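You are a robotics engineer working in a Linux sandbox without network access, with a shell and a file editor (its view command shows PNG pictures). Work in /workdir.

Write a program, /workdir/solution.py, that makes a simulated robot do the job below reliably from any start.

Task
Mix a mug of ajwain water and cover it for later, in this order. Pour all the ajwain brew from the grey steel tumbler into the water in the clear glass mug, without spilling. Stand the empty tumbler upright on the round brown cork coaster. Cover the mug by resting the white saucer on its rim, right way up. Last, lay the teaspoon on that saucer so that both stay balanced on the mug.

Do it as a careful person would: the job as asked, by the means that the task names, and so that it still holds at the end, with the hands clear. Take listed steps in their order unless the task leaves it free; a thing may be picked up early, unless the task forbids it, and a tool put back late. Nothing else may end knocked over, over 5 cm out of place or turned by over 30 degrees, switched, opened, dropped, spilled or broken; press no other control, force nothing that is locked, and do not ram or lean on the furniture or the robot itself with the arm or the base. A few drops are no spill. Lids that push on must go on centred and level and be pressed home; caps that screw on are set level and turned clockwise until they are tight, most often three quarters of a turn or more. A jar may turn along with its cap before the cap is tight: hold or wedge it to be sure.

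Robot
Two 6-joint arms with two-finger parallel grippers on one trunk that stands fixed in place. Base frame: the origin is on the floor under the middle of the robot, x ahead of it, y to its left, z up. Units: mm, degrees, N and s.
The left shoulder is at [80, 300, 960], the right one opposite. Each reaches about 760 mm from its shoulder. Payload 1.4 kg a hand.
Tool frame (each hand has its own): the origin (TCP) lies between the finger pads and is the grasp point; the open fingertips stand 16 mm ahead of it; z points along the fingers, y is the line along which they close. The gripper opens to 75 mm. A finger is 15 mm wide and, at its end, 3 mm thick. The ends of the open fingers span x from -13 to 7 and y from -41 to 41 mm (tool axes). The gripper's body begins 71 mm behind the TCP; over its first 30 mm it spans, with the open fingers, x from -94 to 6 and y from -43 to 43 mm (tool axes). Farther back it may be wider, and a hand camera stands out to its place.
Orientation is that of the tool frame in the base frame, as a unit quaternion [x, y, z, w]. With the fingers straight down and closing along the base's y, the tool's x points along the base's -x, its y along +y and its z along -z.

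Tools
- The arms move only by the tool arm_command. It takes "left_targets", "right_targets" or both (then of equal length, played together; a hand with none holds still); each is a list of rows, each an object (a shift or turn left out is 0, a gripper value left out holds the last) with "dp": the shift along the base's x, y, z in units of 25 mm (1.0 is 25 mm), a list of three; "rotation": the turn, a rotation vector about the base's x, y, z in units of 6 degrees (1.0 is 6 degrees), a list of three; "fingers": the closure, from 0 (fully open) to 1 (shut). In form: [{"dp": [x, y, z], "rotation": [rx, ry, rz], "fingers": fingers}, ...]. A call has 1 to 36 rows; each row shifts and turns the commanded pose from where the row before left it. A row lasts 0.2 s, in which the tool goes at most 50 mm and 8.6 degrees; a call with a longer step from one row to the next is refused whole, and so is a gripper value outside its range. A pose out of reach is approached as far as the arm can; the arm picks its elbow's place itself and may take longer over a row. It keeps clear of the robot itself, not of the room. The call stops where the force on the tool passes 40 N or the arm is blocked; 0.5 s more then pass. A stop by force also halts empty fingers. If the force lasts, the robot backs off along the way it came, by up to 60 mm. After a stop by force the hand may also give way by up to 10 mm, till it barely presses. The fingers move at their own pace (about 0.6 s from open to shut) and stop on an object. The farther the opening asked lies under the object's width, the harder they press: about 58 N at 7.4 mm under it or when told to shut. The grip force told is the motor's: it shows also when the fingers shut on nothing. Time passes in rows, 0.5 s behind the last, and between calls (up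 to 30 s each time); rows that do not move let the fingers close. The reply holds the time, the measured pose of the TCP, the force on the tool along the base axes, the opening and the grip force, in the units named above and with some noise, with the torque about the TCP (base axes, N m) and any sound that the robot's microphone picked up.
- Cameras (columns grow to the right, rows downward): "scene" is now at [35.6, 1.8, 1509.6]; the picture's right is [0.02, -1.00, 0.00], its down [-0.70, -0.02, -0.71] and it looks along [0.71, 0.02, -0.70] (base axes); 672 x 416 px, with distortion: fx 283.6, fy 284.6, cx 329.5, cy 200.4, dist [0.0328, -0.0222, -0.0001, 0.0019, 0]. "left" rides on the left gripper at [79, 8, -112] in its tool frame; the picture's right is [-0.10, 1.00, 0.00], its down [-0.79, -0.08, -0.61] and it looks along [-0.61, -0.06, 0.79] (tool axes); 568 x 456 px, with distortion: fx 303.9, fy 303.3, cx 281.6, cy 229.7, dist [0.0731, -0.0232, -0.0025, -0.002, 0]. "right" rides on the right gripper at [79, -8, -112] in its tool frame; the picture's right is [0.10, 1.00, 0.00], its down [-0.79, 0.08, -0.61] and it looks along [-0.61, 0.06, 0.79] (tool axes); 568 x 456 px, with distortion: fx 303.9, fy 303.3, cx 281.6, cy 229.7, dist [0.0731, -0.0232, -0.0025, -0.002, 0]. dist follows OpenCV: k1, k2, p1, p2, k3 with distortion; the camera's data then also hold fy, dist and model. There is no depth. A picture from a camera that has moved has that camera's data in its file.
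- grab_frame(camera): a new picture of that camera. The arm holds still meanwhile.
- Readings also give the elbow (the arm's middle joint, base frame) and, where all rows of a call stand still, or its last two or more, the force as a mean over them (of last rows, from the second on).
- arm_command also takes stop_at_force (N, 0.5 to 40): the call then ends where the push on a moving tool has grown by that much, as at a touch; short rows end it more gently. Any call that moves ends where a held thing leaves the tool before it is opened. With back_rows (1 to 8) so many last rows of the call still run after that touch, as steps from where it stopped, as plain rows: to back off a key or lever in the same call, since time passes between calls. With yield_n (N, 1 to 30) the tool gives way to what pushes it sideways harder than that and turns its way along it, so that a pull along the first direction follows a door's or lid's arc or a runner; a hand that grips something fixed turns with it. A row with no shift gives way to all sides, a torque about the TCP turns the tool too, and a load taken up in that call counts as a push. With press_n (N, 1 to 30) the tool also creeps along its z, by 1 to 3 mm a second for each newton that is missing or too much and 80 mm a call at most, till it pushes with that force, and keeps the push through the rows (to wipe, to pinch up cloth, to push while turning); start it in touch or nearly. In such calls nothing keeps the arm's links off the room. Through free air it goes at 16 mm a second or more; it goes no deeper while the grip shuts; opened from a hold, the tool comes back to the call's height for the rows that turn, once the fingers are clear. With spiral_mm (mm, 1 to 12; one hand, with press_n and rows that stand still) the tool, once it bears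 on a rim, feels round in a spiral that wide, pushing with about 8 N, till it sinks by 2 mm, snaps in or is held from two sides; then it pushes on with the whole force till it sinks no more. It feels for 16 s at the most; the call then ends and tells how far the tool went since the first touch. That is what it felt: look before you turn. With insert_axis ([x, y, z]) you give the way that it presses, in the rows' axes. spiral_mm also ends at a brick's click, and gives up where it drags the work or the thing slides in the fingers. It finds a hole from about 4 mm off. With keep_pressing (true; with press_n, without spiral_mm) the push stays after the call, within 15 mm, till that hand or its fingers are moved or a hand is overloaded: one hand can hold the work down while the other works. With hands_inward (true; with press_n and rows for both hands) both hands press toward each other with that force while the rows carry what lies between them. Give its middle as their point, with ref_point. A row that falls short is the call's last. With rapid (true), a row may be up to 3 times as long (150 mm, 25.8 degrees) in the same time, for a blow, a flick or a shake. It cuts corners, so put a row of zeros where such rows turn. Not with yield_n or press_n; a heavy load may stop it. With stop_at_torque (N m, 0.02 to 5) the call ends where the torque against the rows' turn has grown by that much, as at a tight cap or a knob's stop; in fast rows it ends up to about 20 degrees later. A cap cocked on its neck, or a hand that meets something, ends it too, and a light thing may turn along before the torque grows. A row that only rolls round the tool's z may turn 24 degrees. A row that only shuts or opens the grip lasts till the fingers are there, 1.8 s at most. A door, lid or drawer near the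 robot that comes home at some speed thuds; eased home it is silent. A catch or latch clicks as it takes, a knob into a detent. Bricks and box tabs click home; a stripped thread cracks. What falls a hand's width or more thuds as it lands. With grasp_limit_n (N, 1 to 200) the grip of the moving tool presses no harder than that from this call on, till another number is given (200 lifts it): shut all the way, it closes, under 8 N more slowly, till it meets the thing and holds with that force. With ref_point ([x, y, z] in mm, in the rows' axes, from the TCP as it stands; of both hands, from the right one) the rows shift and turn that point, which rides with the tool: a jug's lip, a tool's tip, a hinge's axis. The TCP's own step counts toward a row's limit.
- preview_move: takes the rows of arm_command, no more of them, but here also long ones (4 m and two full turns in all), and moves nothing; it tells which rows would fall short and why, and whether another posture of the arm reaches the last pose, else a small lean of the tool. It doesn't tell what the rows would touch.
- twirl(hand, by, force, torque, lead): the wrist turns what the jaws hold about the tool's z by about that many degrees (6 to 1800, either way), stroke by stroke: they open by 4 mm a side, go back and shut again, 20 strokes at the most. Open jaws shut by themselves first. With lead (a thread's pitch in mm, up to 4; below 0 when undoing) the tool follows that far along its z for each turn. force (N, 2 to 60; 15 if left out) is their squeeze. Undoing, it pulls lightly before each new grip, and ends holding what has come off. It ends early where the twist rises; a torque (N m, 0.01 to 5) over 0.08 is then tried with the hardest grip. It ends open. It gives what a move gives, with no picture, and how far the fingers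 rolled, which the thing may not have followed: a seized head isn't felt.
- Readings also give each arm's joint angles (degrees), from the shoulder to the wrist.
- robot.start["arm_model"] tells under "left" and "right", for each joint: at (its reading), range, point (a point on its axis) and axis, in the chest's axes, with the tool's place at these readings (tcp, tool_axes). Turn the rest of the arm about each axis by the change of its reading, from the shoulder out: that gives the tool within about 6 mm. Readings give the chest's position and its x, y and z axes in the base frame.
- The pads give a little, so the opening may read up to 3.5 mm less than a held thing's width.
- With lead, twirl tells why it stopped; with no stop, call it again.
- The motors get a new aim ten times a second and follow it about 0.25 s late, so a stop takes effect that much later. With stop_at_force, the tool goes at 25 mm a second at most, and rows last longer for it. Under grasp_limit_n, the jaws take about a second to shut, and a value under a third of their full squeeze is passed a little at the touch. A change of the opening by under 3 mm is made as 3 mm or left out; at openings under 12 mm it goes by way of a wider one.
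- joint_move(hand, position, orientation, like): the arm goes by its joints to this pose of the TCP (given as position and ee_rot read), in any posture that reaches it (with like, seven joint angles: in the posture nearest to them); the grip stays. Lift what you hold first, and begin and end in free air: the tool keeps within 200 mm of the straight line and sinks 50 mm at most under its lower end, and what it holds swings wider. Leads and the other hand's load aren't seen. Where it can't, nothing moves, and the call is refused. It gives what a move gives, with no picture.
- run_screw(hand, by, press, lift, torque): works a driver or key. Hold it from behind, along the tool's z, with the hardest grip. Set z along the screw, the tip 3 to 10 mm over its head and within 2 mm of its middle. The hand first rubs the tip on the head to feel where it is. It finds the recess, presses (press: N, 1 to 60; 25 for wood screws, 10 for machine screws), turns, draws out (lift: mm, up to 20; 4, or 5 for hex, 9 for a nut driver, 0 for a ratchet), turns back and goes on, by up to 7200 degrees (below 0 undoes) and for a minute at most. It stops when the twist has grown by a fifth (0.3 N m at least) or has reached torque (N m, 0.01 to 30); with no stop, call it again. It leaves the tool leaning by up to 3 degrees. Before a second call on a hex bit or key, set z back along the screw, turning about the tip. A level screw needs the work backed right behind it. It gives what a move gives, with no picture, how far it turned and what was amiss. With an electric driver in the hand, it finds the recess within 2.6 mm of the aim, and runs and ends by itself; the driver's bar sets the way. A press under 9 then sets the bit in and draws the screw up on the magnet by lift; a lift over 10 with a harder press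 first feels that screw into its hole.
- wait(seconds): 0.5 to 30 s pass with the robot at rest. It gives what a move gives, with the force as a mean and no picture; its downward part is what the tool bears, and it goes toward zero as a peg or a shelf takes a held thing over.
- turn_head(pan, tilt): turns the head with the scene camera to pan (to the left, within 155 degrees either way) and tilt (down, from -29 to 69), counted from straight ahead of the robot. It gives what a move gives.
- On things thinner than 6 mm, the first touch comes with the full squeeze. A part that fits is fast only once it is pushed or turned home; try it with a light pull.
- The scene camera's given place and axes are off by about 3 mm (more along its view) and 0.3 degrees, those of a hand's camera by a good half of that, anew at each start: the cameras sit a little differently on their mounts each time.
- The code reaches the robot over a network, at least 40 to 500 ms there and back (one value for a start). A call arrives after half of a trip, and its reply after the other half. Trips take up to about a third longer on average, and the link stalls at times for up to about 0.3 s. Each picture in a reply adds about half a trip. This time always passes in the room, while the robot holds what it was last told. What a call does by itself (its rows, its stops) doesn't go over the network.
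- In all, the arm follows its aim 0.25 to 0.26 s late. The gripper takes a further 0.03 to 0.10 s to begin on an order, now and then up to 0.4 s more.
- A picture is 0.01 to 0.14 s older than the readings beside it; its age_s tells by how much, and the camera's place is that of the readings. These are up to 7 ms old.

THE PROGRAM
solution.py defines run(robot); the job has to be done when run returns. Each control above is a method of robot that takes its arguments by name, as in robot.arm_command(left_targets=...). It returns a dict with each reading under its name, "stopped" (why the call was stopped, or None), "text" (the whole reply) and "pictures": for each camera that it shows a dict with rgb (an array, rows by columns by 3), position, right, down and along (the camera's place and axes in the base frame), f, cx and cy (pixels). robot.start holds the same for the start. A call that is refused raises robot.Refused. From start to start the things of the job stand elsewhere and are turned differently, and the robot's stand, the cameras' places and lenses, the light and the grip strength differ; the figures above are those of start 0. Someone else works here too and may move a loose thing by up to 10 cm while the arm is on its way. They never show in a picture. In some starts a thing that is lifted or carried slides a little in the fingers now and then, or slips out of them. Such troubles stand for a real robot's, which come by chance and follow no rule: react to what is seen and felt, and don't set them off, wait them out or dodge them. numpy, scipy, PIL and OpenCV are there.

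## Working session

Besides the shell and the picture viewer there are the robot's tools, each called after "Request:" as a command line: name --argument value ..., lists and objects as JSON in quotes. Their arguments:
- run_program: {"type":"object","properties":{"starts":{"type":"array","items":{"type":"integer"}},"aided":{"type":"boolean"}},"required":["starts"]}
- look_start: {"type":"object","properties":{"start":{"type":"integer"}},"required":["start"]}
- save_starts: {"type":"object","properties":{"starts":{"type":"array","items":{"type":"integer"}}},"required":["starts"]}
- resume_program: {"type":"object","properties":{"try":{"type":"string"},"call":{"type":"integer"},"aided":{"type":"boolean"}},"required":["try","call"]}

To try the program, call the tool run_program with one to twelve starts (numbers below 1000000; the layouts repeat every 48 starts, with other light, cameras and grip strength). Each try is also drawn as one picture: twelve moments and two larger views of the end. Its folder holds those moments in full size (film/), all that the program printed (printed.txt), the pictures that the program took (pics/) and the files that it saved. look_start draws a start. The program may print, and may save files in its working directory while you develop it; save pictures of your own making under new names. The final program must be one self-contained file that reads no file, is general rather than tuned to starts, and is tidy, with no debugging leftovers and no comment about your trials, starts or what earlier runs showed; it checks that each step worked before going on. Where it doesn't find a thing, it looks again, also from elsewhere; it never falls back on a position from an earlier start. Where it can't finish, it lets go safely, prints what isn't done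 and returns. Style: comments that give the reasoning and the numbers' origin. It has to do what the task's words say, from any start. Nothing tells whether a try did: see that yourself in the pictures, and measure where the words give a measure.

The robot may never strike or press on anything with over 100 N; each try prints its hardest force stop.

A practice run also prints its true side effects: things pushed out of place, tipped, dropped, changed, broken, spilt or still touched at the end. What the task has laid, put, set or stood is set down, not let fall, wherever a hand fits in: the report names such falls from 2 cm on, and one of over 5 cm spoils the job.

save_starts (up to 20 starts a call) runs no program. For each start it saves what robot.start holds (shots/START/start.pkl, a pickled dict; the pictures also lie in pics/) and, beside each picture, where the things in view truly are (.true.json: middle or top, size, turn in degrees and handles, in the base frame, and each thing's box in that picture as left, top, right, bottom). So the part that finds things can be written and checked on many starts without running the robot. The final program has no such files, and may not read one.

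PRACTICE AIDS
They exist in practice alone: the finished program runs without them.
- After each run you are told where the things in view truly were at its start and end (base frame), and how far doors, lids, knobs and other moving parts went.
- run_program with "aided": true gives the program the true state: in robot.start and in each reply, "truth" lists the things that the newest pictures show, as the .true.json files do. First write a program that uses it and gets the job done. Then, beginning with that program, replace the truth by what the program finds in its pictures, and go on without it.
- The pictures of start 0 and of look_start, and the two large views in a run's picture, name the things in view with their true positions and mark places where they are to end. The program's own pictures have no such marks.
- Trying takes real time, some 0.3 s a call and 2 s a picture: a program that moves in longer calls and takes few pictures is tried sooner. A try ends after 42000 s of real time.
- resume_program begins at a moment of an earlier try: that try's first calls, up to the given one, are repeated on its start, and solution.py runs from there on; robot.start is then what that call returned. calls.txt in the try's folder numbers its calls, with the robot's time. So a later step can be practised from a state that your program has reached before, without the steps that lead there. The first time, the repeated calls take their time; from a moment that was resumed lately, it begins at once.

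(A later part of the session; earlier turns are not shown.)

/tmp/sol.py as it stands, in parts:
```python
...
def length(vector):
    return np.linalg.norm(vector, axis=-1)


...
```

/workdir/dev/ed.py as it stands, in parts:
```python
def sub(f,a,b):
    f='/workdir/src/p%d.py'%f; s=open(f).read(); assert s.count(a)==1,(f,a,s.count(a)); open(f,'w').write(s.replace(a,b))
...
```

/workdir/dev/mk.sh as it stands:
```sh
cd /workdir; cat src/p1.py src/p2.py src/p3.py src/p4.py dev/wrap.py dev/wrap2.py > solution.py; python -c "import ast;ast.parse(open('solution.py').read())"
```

```bash
cd /workdir; cat src/p3.py
```

```text
# ---------------------------------------------------------------- moving an arm

def mesh(*counts):
    """Weights that turn the eight corners of a block into a lattice of points through it."""
    weights = np.ones((1, 1))
    for count in counts:
        share = np.linspace(0, 1, count)
        weights = np.kron(weights, np.column_stack([1 - share, share]))
    return weights


def between(first, last, count):
    """Poses on the straight way from one to another, turning evenly."""
    step = step_of(inverse(first) @ last)
    return first @ nudge(np.linspace(0, 1, count)[:, None] * step)


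def strides(poses):
    """The length of each step of a path; a degree counts as 4 mm."""
    steps = step_of(inverse(poses[:-1]) @ poses[1:])
    return np.maximum(length(steps[:, :3]), 4 * length(steps[:, 3:]))


class Arm:
    """Moves one arm to true poses: past its joints' errors and friction, and clear of the things."""

    STICTION = np.array([0.25, 0.7, 0.75, 0.65, 0.3, 0.3])     # how far a joint's aim must lead it
    SOFTNESS = np.array([0.72, 0.72, 0.72, 5.7, 5.7, 5.7])     # degrees that a joint gives per N m
    LATTICE = mesh(4, 4, 3)

    def __init__(self, robot, world, hand):
        self.robot, self.world, self.hand = robot, world, hand
        self.chain = world.chain[hand]
        self.command = None                          # rows are steps from this pose
        self.bearing = np.zeros(6)                   # the part of its lead that holds up the load
        self.headroom = -2.0                         # the least gap to the worktop; the hand's blocks are a little large
        self.sync()

    @property
    def posture(self):
        return self.world.posture[self.hand]

    @property
    def pose(self):
        return self.world.tool(self.hand)

    @property
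    def opening(self):
        return self.world.opening[self.hand]

    @property
    def held(self):
        return next((name for name, holder in self.world.holder.items() if holder == self.hand), None)

    def heading(self, pose):
        """The direction from the shoulder to a pose."""
        return bearing(place(pose) - self.chain.base)

    def solve(self, poses):
        return self.chain.true_posture(poses, self.world.part(self.hand), self.world.load[self.hand])

    def poses(self, postures):
        return self.chain.true_pose(postures, self.world.part(self.hand), self.world.load[self.hand])

    def droop(self, posture):
        """How far the held thing's weight pulls the joints from their aim."""
        if not self.held:
            return np.zeros(6)
        frames = np.array(self.chain.frames(posture))
        middle = place(frames[6] @ self.world.grip(self.held) @ shift(0, 0, 0.4 * HEIGHT[self.held]))
        axes = frames[range(6), :3, [2, 1, 1, 1, 2, 0]]
        torques = np.cross(middle - place(frames[:6]), [0, 0, -self.world.load[self.hand] / 1000])
        return self.SOFTNESS * (torques * axes).sum(1)

    def lead(self):
        """How far the joints' aim lies beyond them, other than for the load."""
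        return self.chain.solve(self.command)[0] - self.posture - self.bearing

    def sync(self):
        """A move on the spot, which makes the robot agree on the commanded pose."""
        self.command = self.chain.frames(self.posture + self.bearing)[-1]
        with contextlib.suppress(self.robot.Refused):
            self.world.read(self.robot.joint_move(
                hand=self.hand, position=place(self.command).tolist(), like=self.world.joints[self.hand],
                orientation=Rotation.from_matrix(self.command[:3, :3]).as_quat().tolist()))

    def send(self, rows, **options):
        reply = self.robot.arm_command(**{self.hand + "_targets": rows}, **options)
        self.world.read(reply)
        if reply["stopped"]:                         # the rest of the rows was not played
            self.command, self.bearing = read_pose(reply, self.hand), np.zeros(6)
        name = self.held
        if name and "left the tool" in (reply["stopped"] or "") or name == "tumbler" and self.opening < LEAST_WIDTH[name]:
            self.world.release(name)
            raise Trouble(f"the {name} slipped out of the fingers")
        if reply["stopped"]:
            raise Trouble(f"the {self.hand} arm was stopped ({reply['stopped']})")

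    def fingers(self, opening, **options):
        self.send([{"fingers": 1 - opening / OPEN}] * 2, **options)

    def follow(self, path, pace):
        """Runs along postures at up to pace mm a row, easing in and out. A joint sticks until its aim
        leads it by a certain angle, so that lead is added in the direction in which it is to go."""
        path = np.vstack([self.posture, np.clip(path, self.chain.low, self.chain.high)])
        along = np.r_[0, np.cumsum(strides(self.chain.frames(path)[-1]) + 1e-6)]
        calls = int(along[-1] / (20 * pace)) + 1
        for start, end in itertools.pairwise(np.linspace(0, along[-1], calls + 1)):
            count = int(1.6 * (end - start) / pace) + 2
            stations = start + (end - start) * (1 - np.cos(np.linspace(0, np.pi, count + 1))) / 2
            postures = np.column_stack([np.interp(stations, along, joint) for joint in path.T])
            lead = self.lead()
            low, high = np.minimum(lead, -self.STICTION), np.maximum(lead, self.STICTION)
            rows = []
            for before, posture in itertools.pairwise(postures):
                lead = np.clip(lead + 4 * self.STICTION * (posture - before), low, high)   # reversed over half a degree
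                self.bearing = -self.droop(posture)
                command = self.chain.frames(posture + lead + self.bearing)[-1]
                rotation = step_of(command @ inverse(self.command))[3:]
                rows.append({"dp": ((place(command) - place(self.command)) / 25).tolist(),
                             "rotation": (rotation / 6).tolist()})
                self.command = command
            self.send(rows + [{"dp": [0, 0, 0]}])

    def line(self, pose, pace=8):
        self.follow(self.solve(between(self.pose, pose, 12))[0][1:], pace)

    def settle(self, pose, within):
        """Works off what friction has left of the way to a pose, as far as the joints' limits allow."""
        goal = np.clip(self.solve(pose)[0], self.chain.low, self.chain.high)
        for _ in range(5):
            if strides(self.poses(np.stack([self.posture, goal])))[0] < within:
                break
            self.follow(goal, 8)

    # ------------------------------------------------------------ keeping clear

    def other_arm(self):
        """Points that fill the other arm and what it holds, ready for asking distances."""
        world, hand = self.world, "right" if self.hand == "left" else "left"
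        points = [(mesh(6, 4, 4) @ world.body(hand, world.posture[hand], world.opening[hand])).reshape(-1, 3)]
        points += [carry(world.pose(name), hull(name)) for name in world.anchor if world.holder[name] == hand]
        return KDTree(np.vstack(points))

    def gaps(self, postures, other_arm=None, opening=None, grip=None, skip=()):
        """For each posture, how far the arm with what it holds is from the worktop (first), from where
        the mug's handle may be (second), and from each thing and the other arm."""
        world = self.world
        corners = world.body(self.hand, postures, self.opening if opening is None else opening)
        points = (self.LATTICE @ corners).reshape(len(postures), -1, 3)
        name, in_hand = grip or (self.held, self.held and world.grip(self.held))
        if name:
            points = np.concatenate([points, carry(self.poses(postures) @ in_hand, hull(name))], 1)
        far = np.full(points.shape[:2], 100.0)
        gaps = [np.where(points[..., 0] > 280, points[..., 2] - COUNTER, far),     # the worktop begins farther out
                world.gap("mug", points, [(0, 70, 0, 78)]) if "mug" in world.anchor else far,
                other_arm.query(points[:, ::5], distance_upper_bound=150)[0] - 50 if other_arm else far]
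        gaps += [world.gap(other, points) for other in world.anchor if other not in (name, *skip)]
        return np.stack([gap.min(1) for gap in gaps], 1)

    def travel(self, pose, pace=30):
        """Goes to a pose, if need be by way of points above and behind both ends."""
        ends = np.stack([self.pose, pose])
        goal, slack = self.solve(pose)
        if slack < -3:
            raise Trouble(f"the {self.hand} arm does not reach that far")
        other_arm = self.other_arm()
        end_gaps = self.gaps(np.stack([self.posture, goal]), other_arm)

        def leg(first, last, margin):
            """The postures between two poses, or None if the way is not clear."""
            count = int(strides(np.stack([first, last]))[0] / 15) + 2
            postures, slack = self.solve(between(first, last, count))
            if not self.held:                        # only what is held must stay level
                postures, slack = np.linspace(postures[0], postures[-1], count), slack[[0, -1]]
            # Close to its ends a way may be as tight as they are.
            away = length(place(self.poses(postures))[:, None] - place(ends))
            need = np.minimum(margin, (end_gaps + 0.01 * margin * away[..., None] - 2).min(1))
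            return postures if slack.min() > -4 and (self.gaps(postures, other_arm) > need).all() else None

        def detour(pair):
            return strides(np.stack([ends[0], pair[0][0], pair[1][0], ends[1]])).sum()

        back, up = grid([0, 50, 110, 200], [0, 40, 90, 140, 190])
        for margin in (25, 12, 3):
            ways = []
            for end in ends:
                heading = np.radians(self.heading(end))
                vias = shift(-back * np.cos(heading), -back * np.sin(heading), up) @ end
                ways.append([(via, postures) for via in vias if (postures := leg(end, via, margin)) is not None])
            for (first, out), (last, back_in) in sorted(itertools.product(*ways), key=detour):
                across = leg(first, last, margin)
                if across is not None:
                    self.follow(np.vstack([out, across, back_in[::-1]]), pace)
                    if np.abs(self.lead()).max() > 2.5 and not self.held:    # more than friction: the robot has
                        self.sync()                                          # given up its aim at some obstacle
                    return
        raise Trouble(f"no free way for the {self.hand} arm")

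    def best(self, poses, cost, room=30, extra=None, **how):
        """The cheapest of many sequences of poses that the arm can follow clear of the things: its cost
        (infinite if there is none) and index. Too little room, or a joint near its limit, adds to the cost."""
        postures, slack = self.solve(poses)
        slack = slack.min(1)
        cost = np.where(slack > 0.3, cost + 2 * np.maximum(10 - slack, 0) + 0.1 * np.maximum(40 - slack, 0), np.inf)
        winner, lowest = None, np.inf
        for index in np.argsort(cost):
            if cost[index] >= lowest:
                break
            gaps = self.gaps(postures[index], **how)
            total = cost[index] + 3 * max(room - gaps[:, 1:].min(), 0) + 15 * max(3 - gaps[:, 1].min(), 0)
            total += extra(poses[index]) if extra else 0
            if gaps[:, 0].min() > self.headroom and gaps[:, 2:].min() > 0.15 * room and total < lowest:
                winner, lowest = index, total
        return lowest, winner
```

```bash
cd /workdir; sed -n 1,290p src/p4.py
```

```text
# ---------------------------------------------------------------- how things are held and moved

WEIGHT = {"tumbler": 1.4, "saucer": 1.7, "teaspoon": 0.2}
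EMPTY_TUMBLER = 0.8
SQUEEZE = {"tumbler": 40, "saucer": 50, "teaspoon": 40}
JAWS = {"tumbler": OPEN, "saucer": 22, "teaspoon": 30}       # opening on the way in and out
LEAST_WIDTH = {"tumbler": 50, "saucer": 0.15, "teaspoon": 0.15}     # the pads give, so thin things read thinner
LIP_WIDTH = 63.5                                             # from here on the fingers also bear on the tumbler's lip
MOST_WIDTH = {"tumbler": 73.5, "saucer": 10, "teaspoon": 14}
# To where the fingers withdraw, and from where they come in, in the tool frame. As far as the arm's reach
# allows, the hand comes to the teaspoon steeper than it grips, so that its camera looks down on it.
WITHDRAW = {"tumbler": shift(-18, 0, -60), "saucer": shift(0, 0, -45), "teaspoon": shift(-25, 0, -40)}
APPROACHES = {name: pose[None] for name, pose in WITHDRAW.items()}
APPROACHES["teaspoon"] = shift([-30, -20, -5], 0, [-35, -55, -65]) @ turn("y", np.array([22.0, 12, 0]))
# How far a thing may shift and swivel in the fingers, along and about the tool's axes.
IN_HAND = {"tumbler": [3, 1, 3, 1.5, 4, 1.5], "saucer": [3, 1.5, 3, 5, 3, 2], "teaspoon": [0] * 6}
RELAY = 50                                                   # the cost of setting a thing down for a new grip
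CENTRED = {"tumbler": 44, "saucer": 8, "teaspoon": 110}     # how far each may sit from its base's middle
TRIES, ATTEMPTS = 8, 4


def grips(name):
    """Ways to hold a thing: the tool's poses in the thing's frame, each with how poor it is."""
    if name == "tumbler":
        # From the side, the fingertips past its axis and the fingers' upper edges under its lip. A flatter hand
        # reaches farther, but must grip higher to keep its camera off the worktop, and the lip then keeps it
        # from going in as deep. The last grip holds by the lip alone, and is only for when nothing else reaches.
        beyond, height, pitch = np.array([[7.0, 8, 10, 12], [40, 49, 58, 72], [28, 25, 22, 24]])
        return zip(shift(-beyond, 0, height) @ aim(0, pitch), [0, 30, 90, 280])
    if name == "saucer":
        # By the rim, along its slope, the lower fingertip just over the worktop.
        return zip(shift(-73, 0, 20) @ aim(0, 28, np.array([90.0, -90])), [0, 0])
    # By the edges of the handle, from behind or from over the bowl, the fingertips on the worktop. Toward
    # the bowl the handle stands higher, and so lies deeper between the pads.
    x, heading, pitch = grid([-45, -25, -5, 10], [0, 180], [39, 50, 70])
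    tips = 16 * np.sin(np.radians(pitch)) + 7 * np.cos(np.radians(pitch))
    return zip(shift(x, 0, tips) @ turn("z", heading) @ shift(-6) @ aim(0, pitch),
               np.interp(x, [-45, -25, -5, 10], [35, 10, 0, 5]) + np.abs(pitch - 50) / 5)


def at(pose):
    """The upright pose at the same place."""
    return shift(*place(pose))


def leaning(name, poses, degrees):
    """Poses in which a thing stands on the edge of its foot, tipped toward its x or back."""
    foot = {"tumbler": 26, "saucer": 40, "teaspoon": 60}[name]
    return shift(0, 0, foot * np.abs(np.sin(np.radians(degrees)))) @ poses @ turn("y", degrees)


TILTS = np.array([0.0, 13, 25, 35, 45, 53, 60, 68, 75, 83, 90, 98, 106])


def pouring(height):
    """The tumbler's poses over the mug, as it tips toward x about its lip. The lip sinks and comes in
    as the wall below it swings clear; it stays short of the middle, as the stream runs forward."""
    inward = np.interp(TILTS, [0, 25, 45, 53, 75], [-85, -58, -28, -19, -12])
    over = np.interp(TILTS, [45, 60, 75], [20, 8, 0])
    return shift(inward, 0, 90 + height + over) @ turn("y", TILTS) @ shift(-37, 0, -93)


class Job:
    def __init__(self, robot):
        self.robot, self.world = robot, World(robot.start)
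        self.arms = {hand: Arm(robot, self.world, hand) for hand in SIDES}
        self.weight, self.hidden, self.plain_water, self.pours = dict(WEIGHT), set(), {}, 0

    # ------------------------------------------------------------ looking

    def picture(self, camera):
        return self.world.develop(camera, self.robot.grab_frame(camera=camera)["pictures"][camera])

    def look(self, camera, sought=(), anywhere=False):
        """Takes a picture and follows every known thing in it; tells which were seen. It searches for the
        sought things, and in the wide view of the head for all that are not where they were."""
        world, picture = self.world, self.picture(camera)
        seen = {name: world.check(picture, name) for name in DRUMS if name in world.anchor}
        for name in DRUMS:
            least = 0.8 if anywhere else 0           # once a thing has been missed, a poor fit proves nothing
            missed = name in sought and (seen.get(name) or 0) <= least or camera == "scene" and seen.get(name) == 0
            if missed and not world.holder.get(name):
                seen[name] = world.find(picture, name, anywhere)
        return seen

    def park(self, *arms):
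        """Takes empty hands out of the way and out of the head's view."""
        for arm in arms or self.arms.values():
            home = shift(220, 480 * SIDES[arm.hand], 1050) @ aim(48 * SIDES[arm.hand], 75)
            if not arm.held and length(place(arm.pose) - place(home)) > 40:
                arm.travel(home)

    def other(self, arm):
        return next(other for other in self.arms.values() if other is not arm)

    def search(self, *names):
        """Finds things anywhere: with the head, turned several ways, and then with the hand cameras."""
        missing = list(names)

        def done(camera, anywhere=True):
            seen = self.look(camera, missing, anywhere)
            missing[:] = [name for name in missing if not seen[name]]
            return not missing

        self.park()
        if done("scene", anywhere=False):
            return
        for pan, tilt in ((0, 48), (22, 44), (-22, 44), (0, 62)):
            self.robot.turn_head(pan=pan, tilt=tilt)
            if done("scene"):
                break
        self.robot.turn_head(pan=0, tilt=48)
        for arm in self.arms.values():
            for (out, pitch), heading in itertools.product(((300, 75), (420, 65)), (-10, -45, 15)):
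                if missing and not arm.held:         # from high enough to pass over whatever is not yet found
                    arm.travel(shift(*arm.chain.base) @ turn("z", heading * SIDES[arm.hand])
                               @ shift(out, 0, 110) @ aim(0, pitch))
                    done(arm.hand)
            self.park(arm)
        if missing:
            raise Trouble("cannot find the " + " and the ".join(missing))

    def in_place(self, name, arm):
        """Looks for a thing that the arm is about to work on. Tells whether it still is where it was."""
        before = place(self.world.pose(name))
        seen = [self.look(camera, [name])[name] for camera in ("scene", arm.hand)]
        if not any(seen):                            # the arm is in the way: the other hand takes a look
            helper = self.other(arm)
            for pitch in (40, 65):
                if not any(seen) and self.view(helper, name, pitch, distance=220):
                    seen.append(self.look(helper.hand, [name])[name])
            self.park(helper)
        if not any(seen) and name in self.hidden:    # it was there all the same when last hidden like this
            self.hidden.remove(name)
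            return True
        if not any(seen):
            arm.travel(shift(*arm.chain.base) @ turn("z", 25 * SIDES[arm.hand]) @ shift(330, 0, 130)
                       @ turn("z", -arm.heading(arm.pose)) @ inverse(at(arm.pose)) @ arm.pose, 20)
            self.search(name)
        still = length(place(self.world.pose(name)) - before) < (18 if name == "teaspoon" else 8)
        if still and not any(seen):
            self.hidden.add(name)
        return still and any(seen)

    def view(self, arm, name, pitch, roll=0, distance=130):
        """Points the fingers, and so the hand camera, at a thing from some way off, if there is room."""
        world = self.world
        target = at(world.pose(name)) @ shift(0, 0, HEIGHT[name])
        swing, steeper, less, farther = grid([-45, -30, -15, 0, 15, 30, 45], [-25, -15, -8, 0, 10, 20],
                                             [0, 0.5] if roll else [0], [0, 40, 80, 130, 200, 280])
        poses = target @ aim(arm.heading(target) + swing, pitch + steeper, roll * (1 - less))
        poses = poses @ shift(0, 0, -distance - farther)
        cost = np.abs(swing) / 2 + np.abs(steeper) + 60 * less + farther / 5
        cost[place(poses)[:, 2] < COUNTER + 70] = np.inf
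        points, other_arm = carry(world.pose(name), hull(name)[::3]), arm.other_arm()

        def hidden(pose):
            sight = np.linspace(points, place(pose[0] @ world.seat[arm.hand]), 20)[1:]
            blocked = other_arm.query(sight, distance_upper_bound=30)[0] < 20
            for other in set(world.anchor) - {name}:
                blocked |= world.gap(other, sight) < -2
            return 200 * blocked.any(0).mean()

        index = arm.best(poses[:, None], cost, room=60, extra=hidden, other_arm=other_arm)[1]
        if index is not None:
            arm.travel(poses[index])
        return index is not None

    def survey(self):
        """Finds the things; some views of them in different postures then tell each arm's errors."""
        for arm in self.arms.values():               # a hand may begin below the worktop's edge
            if place(arm.pose)[2] < 1000:
                arm.line(shift(0, 0, 1030 - place(arm.pose)[2]) @ arm.pose, 25)
        self.robot.turn_head(pan=0, tilt=48)
        self.search(*DRUMS)
        for arm in self.arms.values():
            far_first = sorted(("saucer", "coaster", "tumbler", "mug"),
                               key=lambda name: -length(place(self.world.pose(name)) - arm.chain.base))
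            for name, pitch, roll in zip(far_first, (35, 45, 45, 60), (0, 70, -70, 0)):
                if self.view(arm, name, pitch, roll) and not self.look(arm.hand)[name]:
                    self.look("scene")
            self.park(arm)
            self.look("scene")

    # ------------------------------------------------------------ goals
    # A set of goals is a function of the arm. It gives many sequences of the thing's poses, the cost of
    # each, and how they are to be tested for room.

    def over_mug(self, arm):
        mug = at(self.world.pose("mug"))
        swing, spin, sense, height, short, veer = grid(np.arange(-60, 61, 10), [50, 65, 78, 88], [1, -1],
                                                       [16, 26, 40], [0, 4, 8, 12], [0, 25])
        toward = swing - sense * spin
        # Tipping turns a pitched hand's heading; veering against that keeps it pointing away from the shoulder.
        headings = toward[:, None] - (sense * veer)[:, None] * np.sin(np.radians(TILTS))
        # Until the brew nears the lip, the tumbler may stay farther short of the mug.
        shorts = short[:, None] * np.interp(TILTS, [25, 53], [3.5, 1])
        poses = mug @ turn("z", arm.heading(mug)) @ shift(-shorts) @ turn("z", headings)
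        poses = poses @ pouring(height[:, None]) @ turn("z", sense * spin)[:, None]
        poses = np.concatenate([poses[:, :1] @ shift(-80), poses], 1)      # from here its camera sees the mug
        cost = height - 16 + np.abs(swing) / 6 + short ** 2 / 4 + veer / 10
        cost += np.interp(spin, [50, 65, 78, 88], [8, 2, 0, 20])    # at 90 the stream nears the lower finger
        cost += 25 * np.maximum(-np.cos(np.radians(toward + arm.heading(mug))), 0)     # tipping toward the robot
        cost += 12 * (sense == SIDES[arm.hand])      # from its own side the arm hides less
        return poses, cost, dict(room=12, opening=66)

    def on_coaster(self, arm):
        coaster = at(self.world.pose("coaster"))
        # At the very end of the arm's reach, the tumbler is put on the near side of the coaster, or slides
        # down the last bit between the opening fingers: that lets the hand lie flatter.
        swing, short, tip, slide = grid(np.arange(-60, 61, 4), np.arange(0, 37, 4), np.arange(-12, 13, 2), [0, 6, 12])
        down = coaster @ turn("z", arm.heading(coaster)) @ shift(-short, 0, 6 + slide) @ turn("z", swing)
        down = leaning("tumbler", down, tip)
        cost = np.abs(swing) / 6 + short * (1 + short / 10) + np.abs(tip) + tip ** 2 / 10 + 3 * slide
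        cost += 20 * np.maximum(short - 42 * np.sin(np.radians(tip)) - 36, 0)      # its weight nears the edge
        way = [shift(0, 0, 28 * share) @ down @ shift(-54 * share) for share in (1, 0.5, 0)]   # also the hand's way out
        return np.stack(way, 1), cost, dict(room=20, opening=OPEN, skip=["coaster"])

    def on_mug(self, arm):
        mug = at(self.world.pose("mug"))
        swing = np.arange(-90.0, 91, 5)
        down = mug @ turn("z", arm.heading(mug) + swing) @ shift(0, 0, 89)
        return np.stack([down @ shift(-10, 0, 25), down], 1), np.abs(swing) / 6, dict(room=6, opening=10, skip=["mug", "teaspoon"])

    def on_saucer(self, arm):
        saucer = at(self.world.pose("saucer"))
        yaw, short, along, tip = grid(np.arange(0, 360, 10), [0, 8, 16], [0, -10, -20, -32, -44],
                                      [-12, -8, -4, 0, 4, 8, 14])
        heading = turn("z", arm.heading(saucer))
        down = heading @ shift(-short) @ turn("z", yaw) @ shift(along) @ turn("y", tip)
        # Down until handle or bowl meets the dish. The other end then has a little way to fall.
        x = np.arange(-72, 70, 4)
        underside = carry(down, place(shift(x, 0, np.interp(x, [-72, -45, 5, 48, 70], [1, 3, 11, 0, 6]))))
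        over = underside[..., 2] - np.interp(length(underside[..., :2]), *DISH)
        fall = over[:, x > 25].min(1) - over.min(1) + (over[:, x < 0].min(1) - over.min(1)) / 2
        cost = short / 2 + np.abs(along + 10) / 3 + (length(place(down)) / 4) ** 2 + 1.5 * fall
        down = saucer @ shift(0, 0, 4.5 - over.min(1)) @ down       # just short of it: a push would tip the saucer
        start = saucer @ heading @ shift(-15, 0, 22) @ inverse(saucer @ heading) @ down
        return np.stack([start, down], 1), cost, dict(room=10, opening=20, skip=["saucer", "mug"])

    def aside(self, name, taker=None, grip=None):
        """Goals on the worktop between the arms, from where the taker can pick the thing with that grip."""
        x, y, yaw, tip = grid([500, 530, 560], np.arange(-210, 211, 30), np.arange(0, 360, 15), [0, 6, 12, 18, 23])
        down = shift(x, y, COUNTER) @ turn("z", yaw)
        cost = (x - 500) / 10 + np.abs(y) / 15 + 4 * tip
        if taker:
            alike = 5 if name == "teaspoon" else 120 # a round thing is the same whichever way it is turned
            cost += np.repeat([self.plan_pick(taker, name, grip, pose)[0] for pose in down[::alike]], alike)
        down = leaning(name, down, tip)
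        return lambda arm: (np.stack([shift(0, 0, 25) @ down, down], 1), cost, dict(room=40, opening=JAWS[name]))

    # ------------------------------------------------------------ planning

    def plan_pick(self, arm, name, grip, pose):
        """The cost of taking a thing from a pose with this grip, and the tool's best way in."""
        if name == "teaspoon":                       # the closing fingers turn it their way
            swing = np.arange(-30.0, 31, 10)
            tools = at(pose) @ turn("z", bearing(pose[:3, 0])) @ at(grip) @ turn("z", swing) @ inverse(at(grip)) @ grip
            cost = np.abs(swing) * 1.5
        else:
            swing = np.arange(-90.0, 91, 5)
            tools, cost = pose @ turn("z", arm.heading(pose) - bearing(pose[:3, 0]) + swing) @ grip, np.abs(swing) / 6
        ways = np.vstack([np.stack([tools @ approach, tools], 1) for approach in APPROACHES[name]])
        cost = np.concatenate([cost + 12 * rank for rank in range(len(APPROACHES[name]))])
        cost, index = arm.best(ways, cost, opening=JAWS[name], skip=[name])
        return cost, None if index is None else ways[index]

    def plan_goal(self, arm, name, grip, goals):
        """The cost of the best of the goals with this grip, and that goal."""
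        poses, costs, how = goals(arm)
        if arm.held == name:                         # of goals that are alike, it keeps to the one at hand
            away = step_of(inverse(arm.pose) @ poses[:, 0] @ grip)
            costs = costs + np.minimum(length(away[:, :3]) + 4 * length(away[:, 3:]), 60) / 4
        cost, index = arm.best(poses @ grip, costs, grip=(name, inverse(grip)), **how)
        return cost, None if index is None else poses[index]

    def plan_held(self, arm, goals):
        cost, goal = self.plan_goal(arm, arm.held, inverse(self.world.grip(arm.held)), goals)
        return cost, arm, goal

    def holds(self, name, goals):
        """Each arm and grip with the cost of taking the thing to the goals with it, the best first."""
        options = [(poor + self.plan_goal(arm, name, grip, goals)[0], arm, grip)
                   for arm in self.arms.values() for grip, poor in grips(name)]
        return sorted(options, key=lambda option: option[0])

    def choose(self, name, holds, later=None):
        """The best of these holds when the cost of getting it, and of a later goal, is counted in."""
```

```bash
cd /workdir; sed -n 291,560p src/p4.py; cat dev/wrap.py dev/wrap2.py
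```

```text
        best = np.inf, None, None
        for cost, arm, grip in holds:
            if cost < best[0]:
                cost += self.plan_pick(arm, name, grip, self.world.pose(name))[0]
                if later:
                    cost += min(self.plan_goal(arm, name, grip, later)[0], RELAY)
                if cost < best[0]:
                    best = cost, arm, grip
        return best

    def fetch(self, name, goals, later=None):
        """Gets a thing into a hand that can take it to the goals, if need be by setting it down for a
        new grip. Gives that arm and the best goal."""
        for _ in range(TRIES):
            holder = self.arms.get(self.world.holder[name])
            if holder:
                cost, arm, way = self.plan_held(holder, goals)
                print("fetch", name, cost, 0, False)
                if cost < RELAY:
                    return arm, way
            holds = self.holds(name, goals)
            ideal = holds[0][0]
            if not holder:
                cost, arm, way = self.choose(name, holds, later)
            relayed = False
            if ideal + RELAY * (2 if later and not holder else 1) < cost:
                aside = self.aside(name, *holds[0][1:])
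                relay = self.plan_held(holder, aside) if holder else self.choose(name, self.holds(name, aside))
                relayed = relay[0] + ideal + RELAY < cost
                if relayed:
                    cost, arm, way = relay
            print("fetch", name, cost, ideal, relayed)
            if not np.isfinite(cost):
                raise Trouble(f"neither arm can take the {name} to its place")
            if not holder:
                self.pick(arm, name, way)
            elif not relayed:
                return arm, way
            else:
                self.hover(arm, way)
                if (way := self.confirm(arm, aside)) is not None:
                    self.set_down(arm, way[-1])
        raise Trouble(f"could not get hold of the {name}")

    # ------------------------------------------------------------ handling

    def pick(self, arm, name, grip):
        """Takes a thing. Gives up, with the hand clear, if it has been moved or the grip fails."""
        world = self.world
        self.park(self.other(arm))
        arm.fingers(JAWS[name])
        self.view(arm, name, 60 if name == "teaspoon" else 45, -0.6 * bearing(grip[2, :2] * [-1, 1]))
        if not self.in_place(name, arm):
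            return
        way = self.plan_pick(arm, name, grip, world.pose(name))[1]
        if way is None:
            return
        relative = inverse(world.pose(name)) @ way
        arm.travel(way[0])
        if not self.in_place(name, arm):
            return
        approach, tool = world.pose(name) @ relative
        arm.settle(approach, 4)
        arm.line(tool)
        arm.settle(tool, 2)
        if name == "teaspoon":                       # makes sure that the fingertips are down on the worktop
            arm.line(shift(0, 0, -3) @ tool)
        arm.fingers(0, grasp_limit_n=SQUEEZE[name])
        if name == "tumbler" and LEAST_WIDTH[name] < arm.opening < LIP_WIDTH:
            arm.fingers(OPEN)                        # too shallow: from such a grip it creeps out
            arm.line(shift(*4.5 * tool[:2, 2]) @ arm.pose)
            arm.fingers(0)
        if not LEAST_WIDTH[name] < arm.opening < MOST_WIDTH[name]:
            return self.let_go(arm, name)
        world.put(name, arm.pose @ inverse(grip), IN_HAND[name], arm.hand)
        world.load[arm.hand] = self.weight[name]
        arm.line(shift(0, 0, 30) @ arm.pose)
        self.check_grip(arm)

    def check_grip(self, arm):
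        """Looks how the held thing sits in the fingers now, and at whatever else is in view."""
        picture = self.picture(arm.hand)
        self.world.fit_in_hand(picture, arm.held, IN_HAND[arm.held])
        for name in DRUMS:
            if name != arm.held:
                self.world.check(picture, name)

    def tool_for(self, arm, poses):
        """Where the tool must be for the held thing to have these poses."""
        return poses @ inverse(self.world.grip(arm.held))

    def hover(self, arm, goal):
        """Carries the held thing to the start of a goal, and looks how it has come through."""
        arm.travel(self.tool_for(arm, goal[0]), 20)
        self.check_grip(arm)

    def confirm(self, arm, goals):
        """Plans afresh with all that is known now. Gives the goal if the hand is close to its start."""
        goal = self.plan_held(arm, goals)[2]
        if goal is not None and strides(np.stack([arm.pose, self.tool_for(arm, goal[0])]))[0] < 45:
            arm.line(self.tool_for(arm, goal[0]))
            return goal

    def bring(self, name, goals, base, later=None):
        """Carries a thing to the start of one of the goals at another thing. Gives the arm and that goal."""
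        for _ in range(TRIES):
            arm, goal = self.fetch(name, goals, later)
            self.hover(arm, goal)
            if self.in_place(base, arm) and (goal := self.confirm(arm, goals)) is not None:
                return arm, goal
        raise Trouble(f"the {name} or the {base} keeps shifting")

    def let_go(self, arm, name):
        arm.fingers(JAWS[name])
        arm.line(arm.pose @ WITHDRAW[name])

    def set_down(self, arm, pose):
        """Lowers the held thing until it rests, lets go and withdraws."""
        name, tool = arm.held, self.tool_for(arm, pose)
        arm.line(shift(0, 0, 8) @ tool)
        arm.settle(shift(0, 0, 8) @ tool, 3.5)
        arm.line(shift(0, 0, -2) @ tool, 4)
        if name == "tumbler":
            self.bottom_out(arm, tool)
        self.world.release(name)
        arm.follow(arm.posture, 4)                   # the arm stops bearing the weight
        self.let_go(arm, name)

    def bottom_out(self, arm, tool):
        """Makes sure that the tumbler is down. Let go from higher up, it would hang in the open fingers
        by its lip. If it is not, the hand camera is likely on the worktop: the next try keeps that higher."""
        for _ in range(2):
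            if place(arm.pose)[2] > place(tool)[2] + 4:
                arm.line(shift(0, 0, -2) @ tool, 4)
        if place(arm.pose)[2] > place(tool)[2] + 8:
            arm.headroom += 4
            arm.line(shift(0, 0, 25) @ tool)
            raise Trouble("the tumbler does not come down")

    def clear_hands(self):
        """After a slip or a stop: empty hands open, back out the way they point, and park."""
        for arm in self.arms.values():
            if not arm.held and place(arm.pose)[0] > 280:
                arm.fingers(max(arm.opening, JAWS["teaspoon"]))
                arm.line(shift(0, 0, 15) @ arm.pose @ shift(0, 0, -55))
        self.park()

    def give_up(self):
        """Stands whatever is still held on a free spot of the worktop, and takes the hands away."""
        for arm in self.arms.values():
            if arm.held:
                goal = self.plan_held(arm, self.aside(arm.held))[2]
                if goal is None:
                    raise Trouble(f"no free spot for the {arm.held}, which the {arm.hand} hand still holds")
                self.hover(arm, goal)
                self.set_down(arm, goal[-1])
        self.park()

    # ------------------------------------------------------------ the steps

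    def pour(self):
        """Tips the tumbler out over the mug, following it in the fingers as it goes."""
        world = self.world
        if not world.holder["tumbler"]:
            self.search("tumbler")
        arm, goal = self.bring("tumbler", self.over_mug, "mug", self.on_coaster)
        plain_water = self.plain_water.setdefault(arm.hand, world.water_colour(self.picture(arm.hand)))

        def move(poses, pace):
            arm.follow(arm.solve(self.tool_for(arm, poses))[0], pace)

        try:
            move(goal[:6], 14)
            for stretch in (goal[6:8], goal[8:11], goal[11:], goal[-1:]):
                self.check_grip(arm)
                world.load[arm.hand] = np.interp(lean(stretch[-1]), [60, 95], [self.weight["tumbler"], EMPTY_TUMBLER])
                move(stretch, 5)
            self.robot.wait(seconds=3)               # the last of it drains
            self.weight["tumbler"] = EMPTY_TUMBLER
            self.pours += lean(world.pose("tumbler")) > 97
        finally:
            if arm.held:                             # back the same way, so that drips still land in the mug
                move(goal[lean(goal) < lean(world.pose("tumbler")) + 1][::-1], 12)
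        self.check_grip(arm)
        # The brew tints the water. A tumbler that has been upended over the mug twice is empty anyway.
        tint = length(world.water_colour(self.picture(arm.hand)) - plain_water)
        if self.pours < (2 if tint < 0.04 else 1):
            raise Trouble("the brew has not been seen to go into the mug")

    def rests_on(self, name, base):
        """Looks where a thing is, with the hands out of the way. Tells whether it sits well on its base."""
        world = self.world
        if name == "teaspoon" and length(world.offset(name, base)) < CENTRED[name]:
            self.search(base)
            if world.dark_share(self.picture("scene")) > 0.02:       # it covers a twentieth of the dish
                return True
        self.search(name)
        return length(world.offset(name, base)) < CENTRED[name] and name != "teaspoon"

    def put_on(self, name, goals, base):
        if self.world.holder[name] or not self.rests_on(name, base):
            arm, goal = self.bring(name, goals, base)
            self.set_down(arm, goal[-1])
            if not self.rests_on(name, base):
                raise Trouble(f"the {name} does not sit well on the {base}")

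    def stand_tumbler(self):
        """Stands it on the coaster. Where its foot would overhang, the fingertips push it farther on:
        they need not get round it for that, and so reach some 30 mm farther."""
        world = self.world
        self.put_on("tumbler", self.on_coaster, "coaster")
        offset = world.offset("tumbler", "coaster")
        if length(offset) < 17:                      # the foot's radius is 24 mm less than the coaster's
            return
        swing, height, pitch, push = grid(np.arange(-30, 31, 6), [30, 40, 50, 60], np.arange(12, 31, 2), [10, 15, 20, 25])
        start = at(world.pose("tumbler")) @ turn("z", bearing(-offset))
        tips = turn("z", swing) @ shift(-26.5, 0, height) @ aim(0, pitch) @ shift(0, 0, -16)
        ways = np.stack([start @ shift(-20) @ tips, start @ shift(push) @ tips], 1)
        cost = np.abs(swing) / 3 + height / 3 + 3 * np.abs(length(offset) - push)
        (cost, index), arm = min(((arm.best(ways, cost, room=15, opening=30, skip=["tumbler", "coaster"]), arm)
                                  for arm in self.arms.values()), key=lambda option: option[0][0])
        if cost < 200:
            arm.fingers(30)                          # a fork that keeps the round wall in its middle
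            arm.travel(ways[index, 0], 20)
            arm.settle(ways[index, 0], 3)
            arm.line(ways[index, 1], 4)
            arm.line(ways[index, 0])
            world.stand("tumbler", start @ shift(push[index]))
            self.put_on("tumbler", self.on_coaster, "coaster")

    def insist(self, step):
        """Carries out a step; after trouble it clears the hands and starts that step afresh."""
        for attempts_left in reversed(range(ATTEMPTS)):
            try:
                return step()
            except (Trouble, self.robot.Refused) as trouble:
                print("trouble:", trouble)
                self.clear_hands()
                if not attempts_left:
                    raise


def run(robot):
    job = Job(robot)
    placing = [("stand the tumbler on the coaster", job.stand_tumbler),
               ("cover the mug with the saucer", lambda: job.put_on("saucer", job.on_mug, "mug")),
               ("lay the teaspoon on the saucer", lambda: job.put_on("teaspoon", job.on_saucer, "saucer"))]
    steps = [("find the things", job.survey), ("pour the brew into the mug", job.pour)]
    steps += 2 * placing                             # the second round checks that it all still holds
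    try:
        while steps:
            job.insist(steps[0][1])
            steps.pop(0)
        print("Done.")
    except (Trouble, robot.Refused) as trouble:
        print(f"Cannot go on: {trouble}. Not done:", "; ".join(dict(steps)))
        try:
            job.give_up()
        except (Trouble, robot.Refused) as trouble:
            print(f"The hands are not clear: {trouble}.")


# ---- development wrapper
import pickle as _pk, traceback as _tb
np.set_printoptions(precision=1, suppress=True, linewidth=200)
_TN={'saucer':'saucer','coaster':'coaster','tumbler':'steel tumbler','mug':'rim of the glass mug','teaspoon':'teaspoon'}
class _Proxy:
    def __init__(s, r): s.r=r; s.start=r.start; s.Refused=r.Refused; s.log=[]; s.truth=r.start.get('truth',[]); s.clock=0
    def __getattr__(s, k):
        def f(**kw):
            try: rep=getattr(s.r,k)(**kw)
            except s.r.Refused as e:
                s.log.append((k,kw,('refused',str(e)))); print('REFUSED',k,e); raise
            small={a:b for a,b in rep.items() if a!='pictures'}
            small['pictures']={c:{a:b for a,b in p.items() if a!='rgb'} for c,p in rep.get('pictures',{}).items()}
            s.log.append((k,kw,small)); s.clock=rep.get('clock',s.clock)
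            if rep.get('truth'): s.truth=rep['truth']
            extra=[l for l in rep['text'].split('\n') if l.split(':')[0] not in rep and l.strip() and l!='taken']
            if rep['stopped'] or extra: print('   [%d] %s stopped=%s %s'%(len(s.log),k,rep['stopped'],' / '.join(extra)[:300]))
            return rep
        return f
def tr(robot,name):
    for t in robot.truth:
        if t['name']==_TN[name]: return 'true %s tilt %s yaw %s'%(np.array(t.get('centre') or t.get('top')).astype(int),t.get('tilt'),t.get('yaw'))+str({k:v for k,v in t.items() if k not in('name','centre','top','size','yaw','tilt','foot_top_z','box','handles')} or '')
    return name+' not in truth'
_run=run
_out=open('dev.txt','w'); _print=print
def print(*a):
    _print(*a,file=_out,flush=True)
    if str(a[0]).startswith(('trouble','Cannot','The hands','Done')): _print(*a)
def run(robot):
    p=_Proxy(robot)
    try: _run(p)
    except Exception: print(_tb.format_exc()); _print(_tb.format_exc()[-200:])
    _pk.dump((robot.start,p.log),open('log.pkl','wb'))
def _note(arm, what, name=None, tool=None):
    job=_J[0]; r=job.robot; w=job.world; name=name or arm.held or _J[1]
    if r.truth: r.grab_frame(camera=arm.hand)
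    e=''
    if tool is not None:
        e=step_of(arm.pose@inverse(tool)); e[:3]=place(arm.pose)-place(tool); e='err %s'%e
    est=''
    if name in w.anchor: P=w.pose(name); est='%s %.0f'%(place(P@shift(0,0,HEIGHT[name]/2)),lean(P))+(' yaw %.0f'%bearing(P[:3,0]) if name=='teaspoon' else '')
    print('%4d #%d %-7s %s %s w %.1f | est %s | %s'%(r.clock,len(r.log),what,arm.hand[0],e,arm.opening,est,tr(r,name) if r.truth and name else ''))
_J=[None,None]
def _wrap(cls,name,after=None,before=None):
    f=getattr(cls,name)
    def g(self,*a,**k):
        if before: before(self,*a,**k)
        out=f(self,*a,**k)
        if after: after(self,*a,**k)
        return out
    setattr(cls,name,g)
_wrap(Job,'__init__',lambda s,r: _J.__setitem__(0,s))
def _pk0(s,arm,name,grip):
    _J[1]=name; print('PICK',name,arm.hand,np.argmin([abs(g-grip).sum() for g,_ in grips(name)]))
_wrap(Job,'pick',before=_pk0)
_wrap(Arm,'fingers',lambda s,o,**k: (o==0 or s.world.anchor and _J[1] and length(place(s.pose)-place(s.world.pose(_J[1])))<110) and _note(s,'jaws%d'%o))
_wrap(Arm,'line',lambda s,p,*a: _J[1] and _note(s,'line',None,p))
_wrap(Arm,'settle',lambda s,p,w=0: w<4 and _note(s,'settle',None,p))
_wrap(Job,'set_down',before=lambda s,arm,p: print('SET',arm.held,place(p),'lean %.0f'%lean(p),'pitch %.0f'%(lean(s.tool_for(arm,p))-90)))
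_look=Job.look
def _look2(self,camera,sought=(),anywhere=False):
    w=self.world; q={}; chk=w.check; fnd=w.find
    def check(p,n):
        r=chk(p,n)
        if r is not None and n not in q: q[n]='%s%s%s'%(n[:3],'+' if r else '-','%.2f'%r if 0<r<.75 else '')
        return r
    def find(p,n,a=False):
        q.setdefault(n,''); b=n in w.anchor and place(w.pose(n)); r=fnd(p,n,a); q[n]+=' find-%s%s'%(n[:3],('=%s'%(place(w.pose(n))-b)[:2] if b is not False else '!') if r else '?'); return r
    w.check=check; w.find=find
    try: out=_look(self,camera,sought,anywhere)
    finally: del w.check, w.find
    o='     #%d %-5s %s'%(len(self.robot.log),camera,' '.join(q.values()))
    for n in w.anchor:
        if w.holder[n]==camera and out[n]: o+=' d%s'%w.part(n)
    last=self.__dict__.setdefault('_t',{})
    for t in self.robot.truth:
        n=[n for n in _TN if _TN[n]==t['name']]
        if not n: continue
        c=np.array(t.get('centre') or t['top'])
        if n[0] in last and length(c-last[n[0]])>2 and not w.holder.get(n[0]): o+=' MOVED %s %s'%(n[0],c-last[n[0]])
        last[n[0]]=c
        if w.holder.get(n[0]): del last[n[0]]
    print(o); return out
Job.look=_look2
_ds=World.dark_share
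def _ds2(w,p):
    v=_ds(w,p); print('dark %.3f'%v); return v
World.dark_share=_ds2
_dev=World.develop; _snap={}
def _develop(w,camera,data):
    _snap[len(_J[0].robot.log)]=(camera,copy.deepcopy({k:getattr(w,k) for k in ('state','cov','posture','opening','load','anchor','holder')})); return _dev(w,camera,data)
World.develop=_develop
_run2=run
def run(robot):
    _run2(robot); _pk.dump(_snap,open('snap.pkl','wb'))
_cg=Job.check_grip
def _cg2(self,arm):
    w=self.world; n=arm.held; b=w.grip(n); _cg(self,arm); d=step_of(w.grip(n)@inverse(b)); o=''
    if n=='tumbler':
        g=inverse(w.grip(n)); tip=carry(g,[[0,0,16]])[0]; dirn=g[:2,2]/length(g[:2,2]); o='d%.0f h%.0f p%.0f'%(tip[:2]@dirn,tip[2],lean(g)-90)
    if n!='teaspoon': print('     #%d grip  %s w%.1f %s %s lean %.0f'%(len(self.robot.log),n[:3],arm.opening,'LOST' if not d.round(6).any() else d.round(),o,lean(w.pose(n))))
Job.check_grip=_cg2
_wc=World.water_colour
def _wc2(w,p):
    v=_wc(w,p); print('water %.2f %.2f'%tuple(v)); return v
World.water_colour=_wc2
# ---- fault injection (dev only)
_FAULT=None
if _FAULT=='saucer':
    _sd0=Job.set_down
    def _sd1(self,arm,pose,done=[]):
        if arm.held=='saucer' and not done: done.append(1); pose=shift(8,6,0)@pose
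        return _sd0(self,arm,pose)
    Job.set_down=_sd1
```

```bash
cd /workdir/dev; cat ed.py; PYTHONPATH=. python - <<'E'
from ed import *
sub(4,"costs = costs + np.minimum(length(away[:, :3]) + 4 * length(away[:, 3:]), 60) / 4","costs = costs - np.maximum(60 - length(away[:, :3]) - 4 * length(away[:, 3:]), 0) / 4")
E
sh mk.sh; cp -r ../src ../src_v6; ls ../runs | tail -30
```

```text
def sub(f,a,b):
    f='/workdir/src/p%d.py'%f; s=open(f).read(); assert s.count(a)==1,(f,a,s.count(a)); open(f,'w').write(s.replace(a,b))
def cut(f,a,b,new):
    f='/workdir/src/p%d.py'%f; s=open(f).read(); assert s.count(a)==1,(f,a,s.count(a)); i=s.index(a); j=s.index(b,i) if b else len(s); open(f,'w').write(s[:i]+new+s[j:])
015_start30
015_start34
015_start40
016_start22
016_start24
016_start25
016_start30
016_start34
016_start40
017_start19
017_start24
017_start25
017_start30
017_start34
017_start40
018_start2
018_start30
018_start40
019_start19
019_start22
019_start24
019_start30
019_start40
019_start46
020_start22
020_start24
020_start25
020_start30
020_start34
020_start40
```

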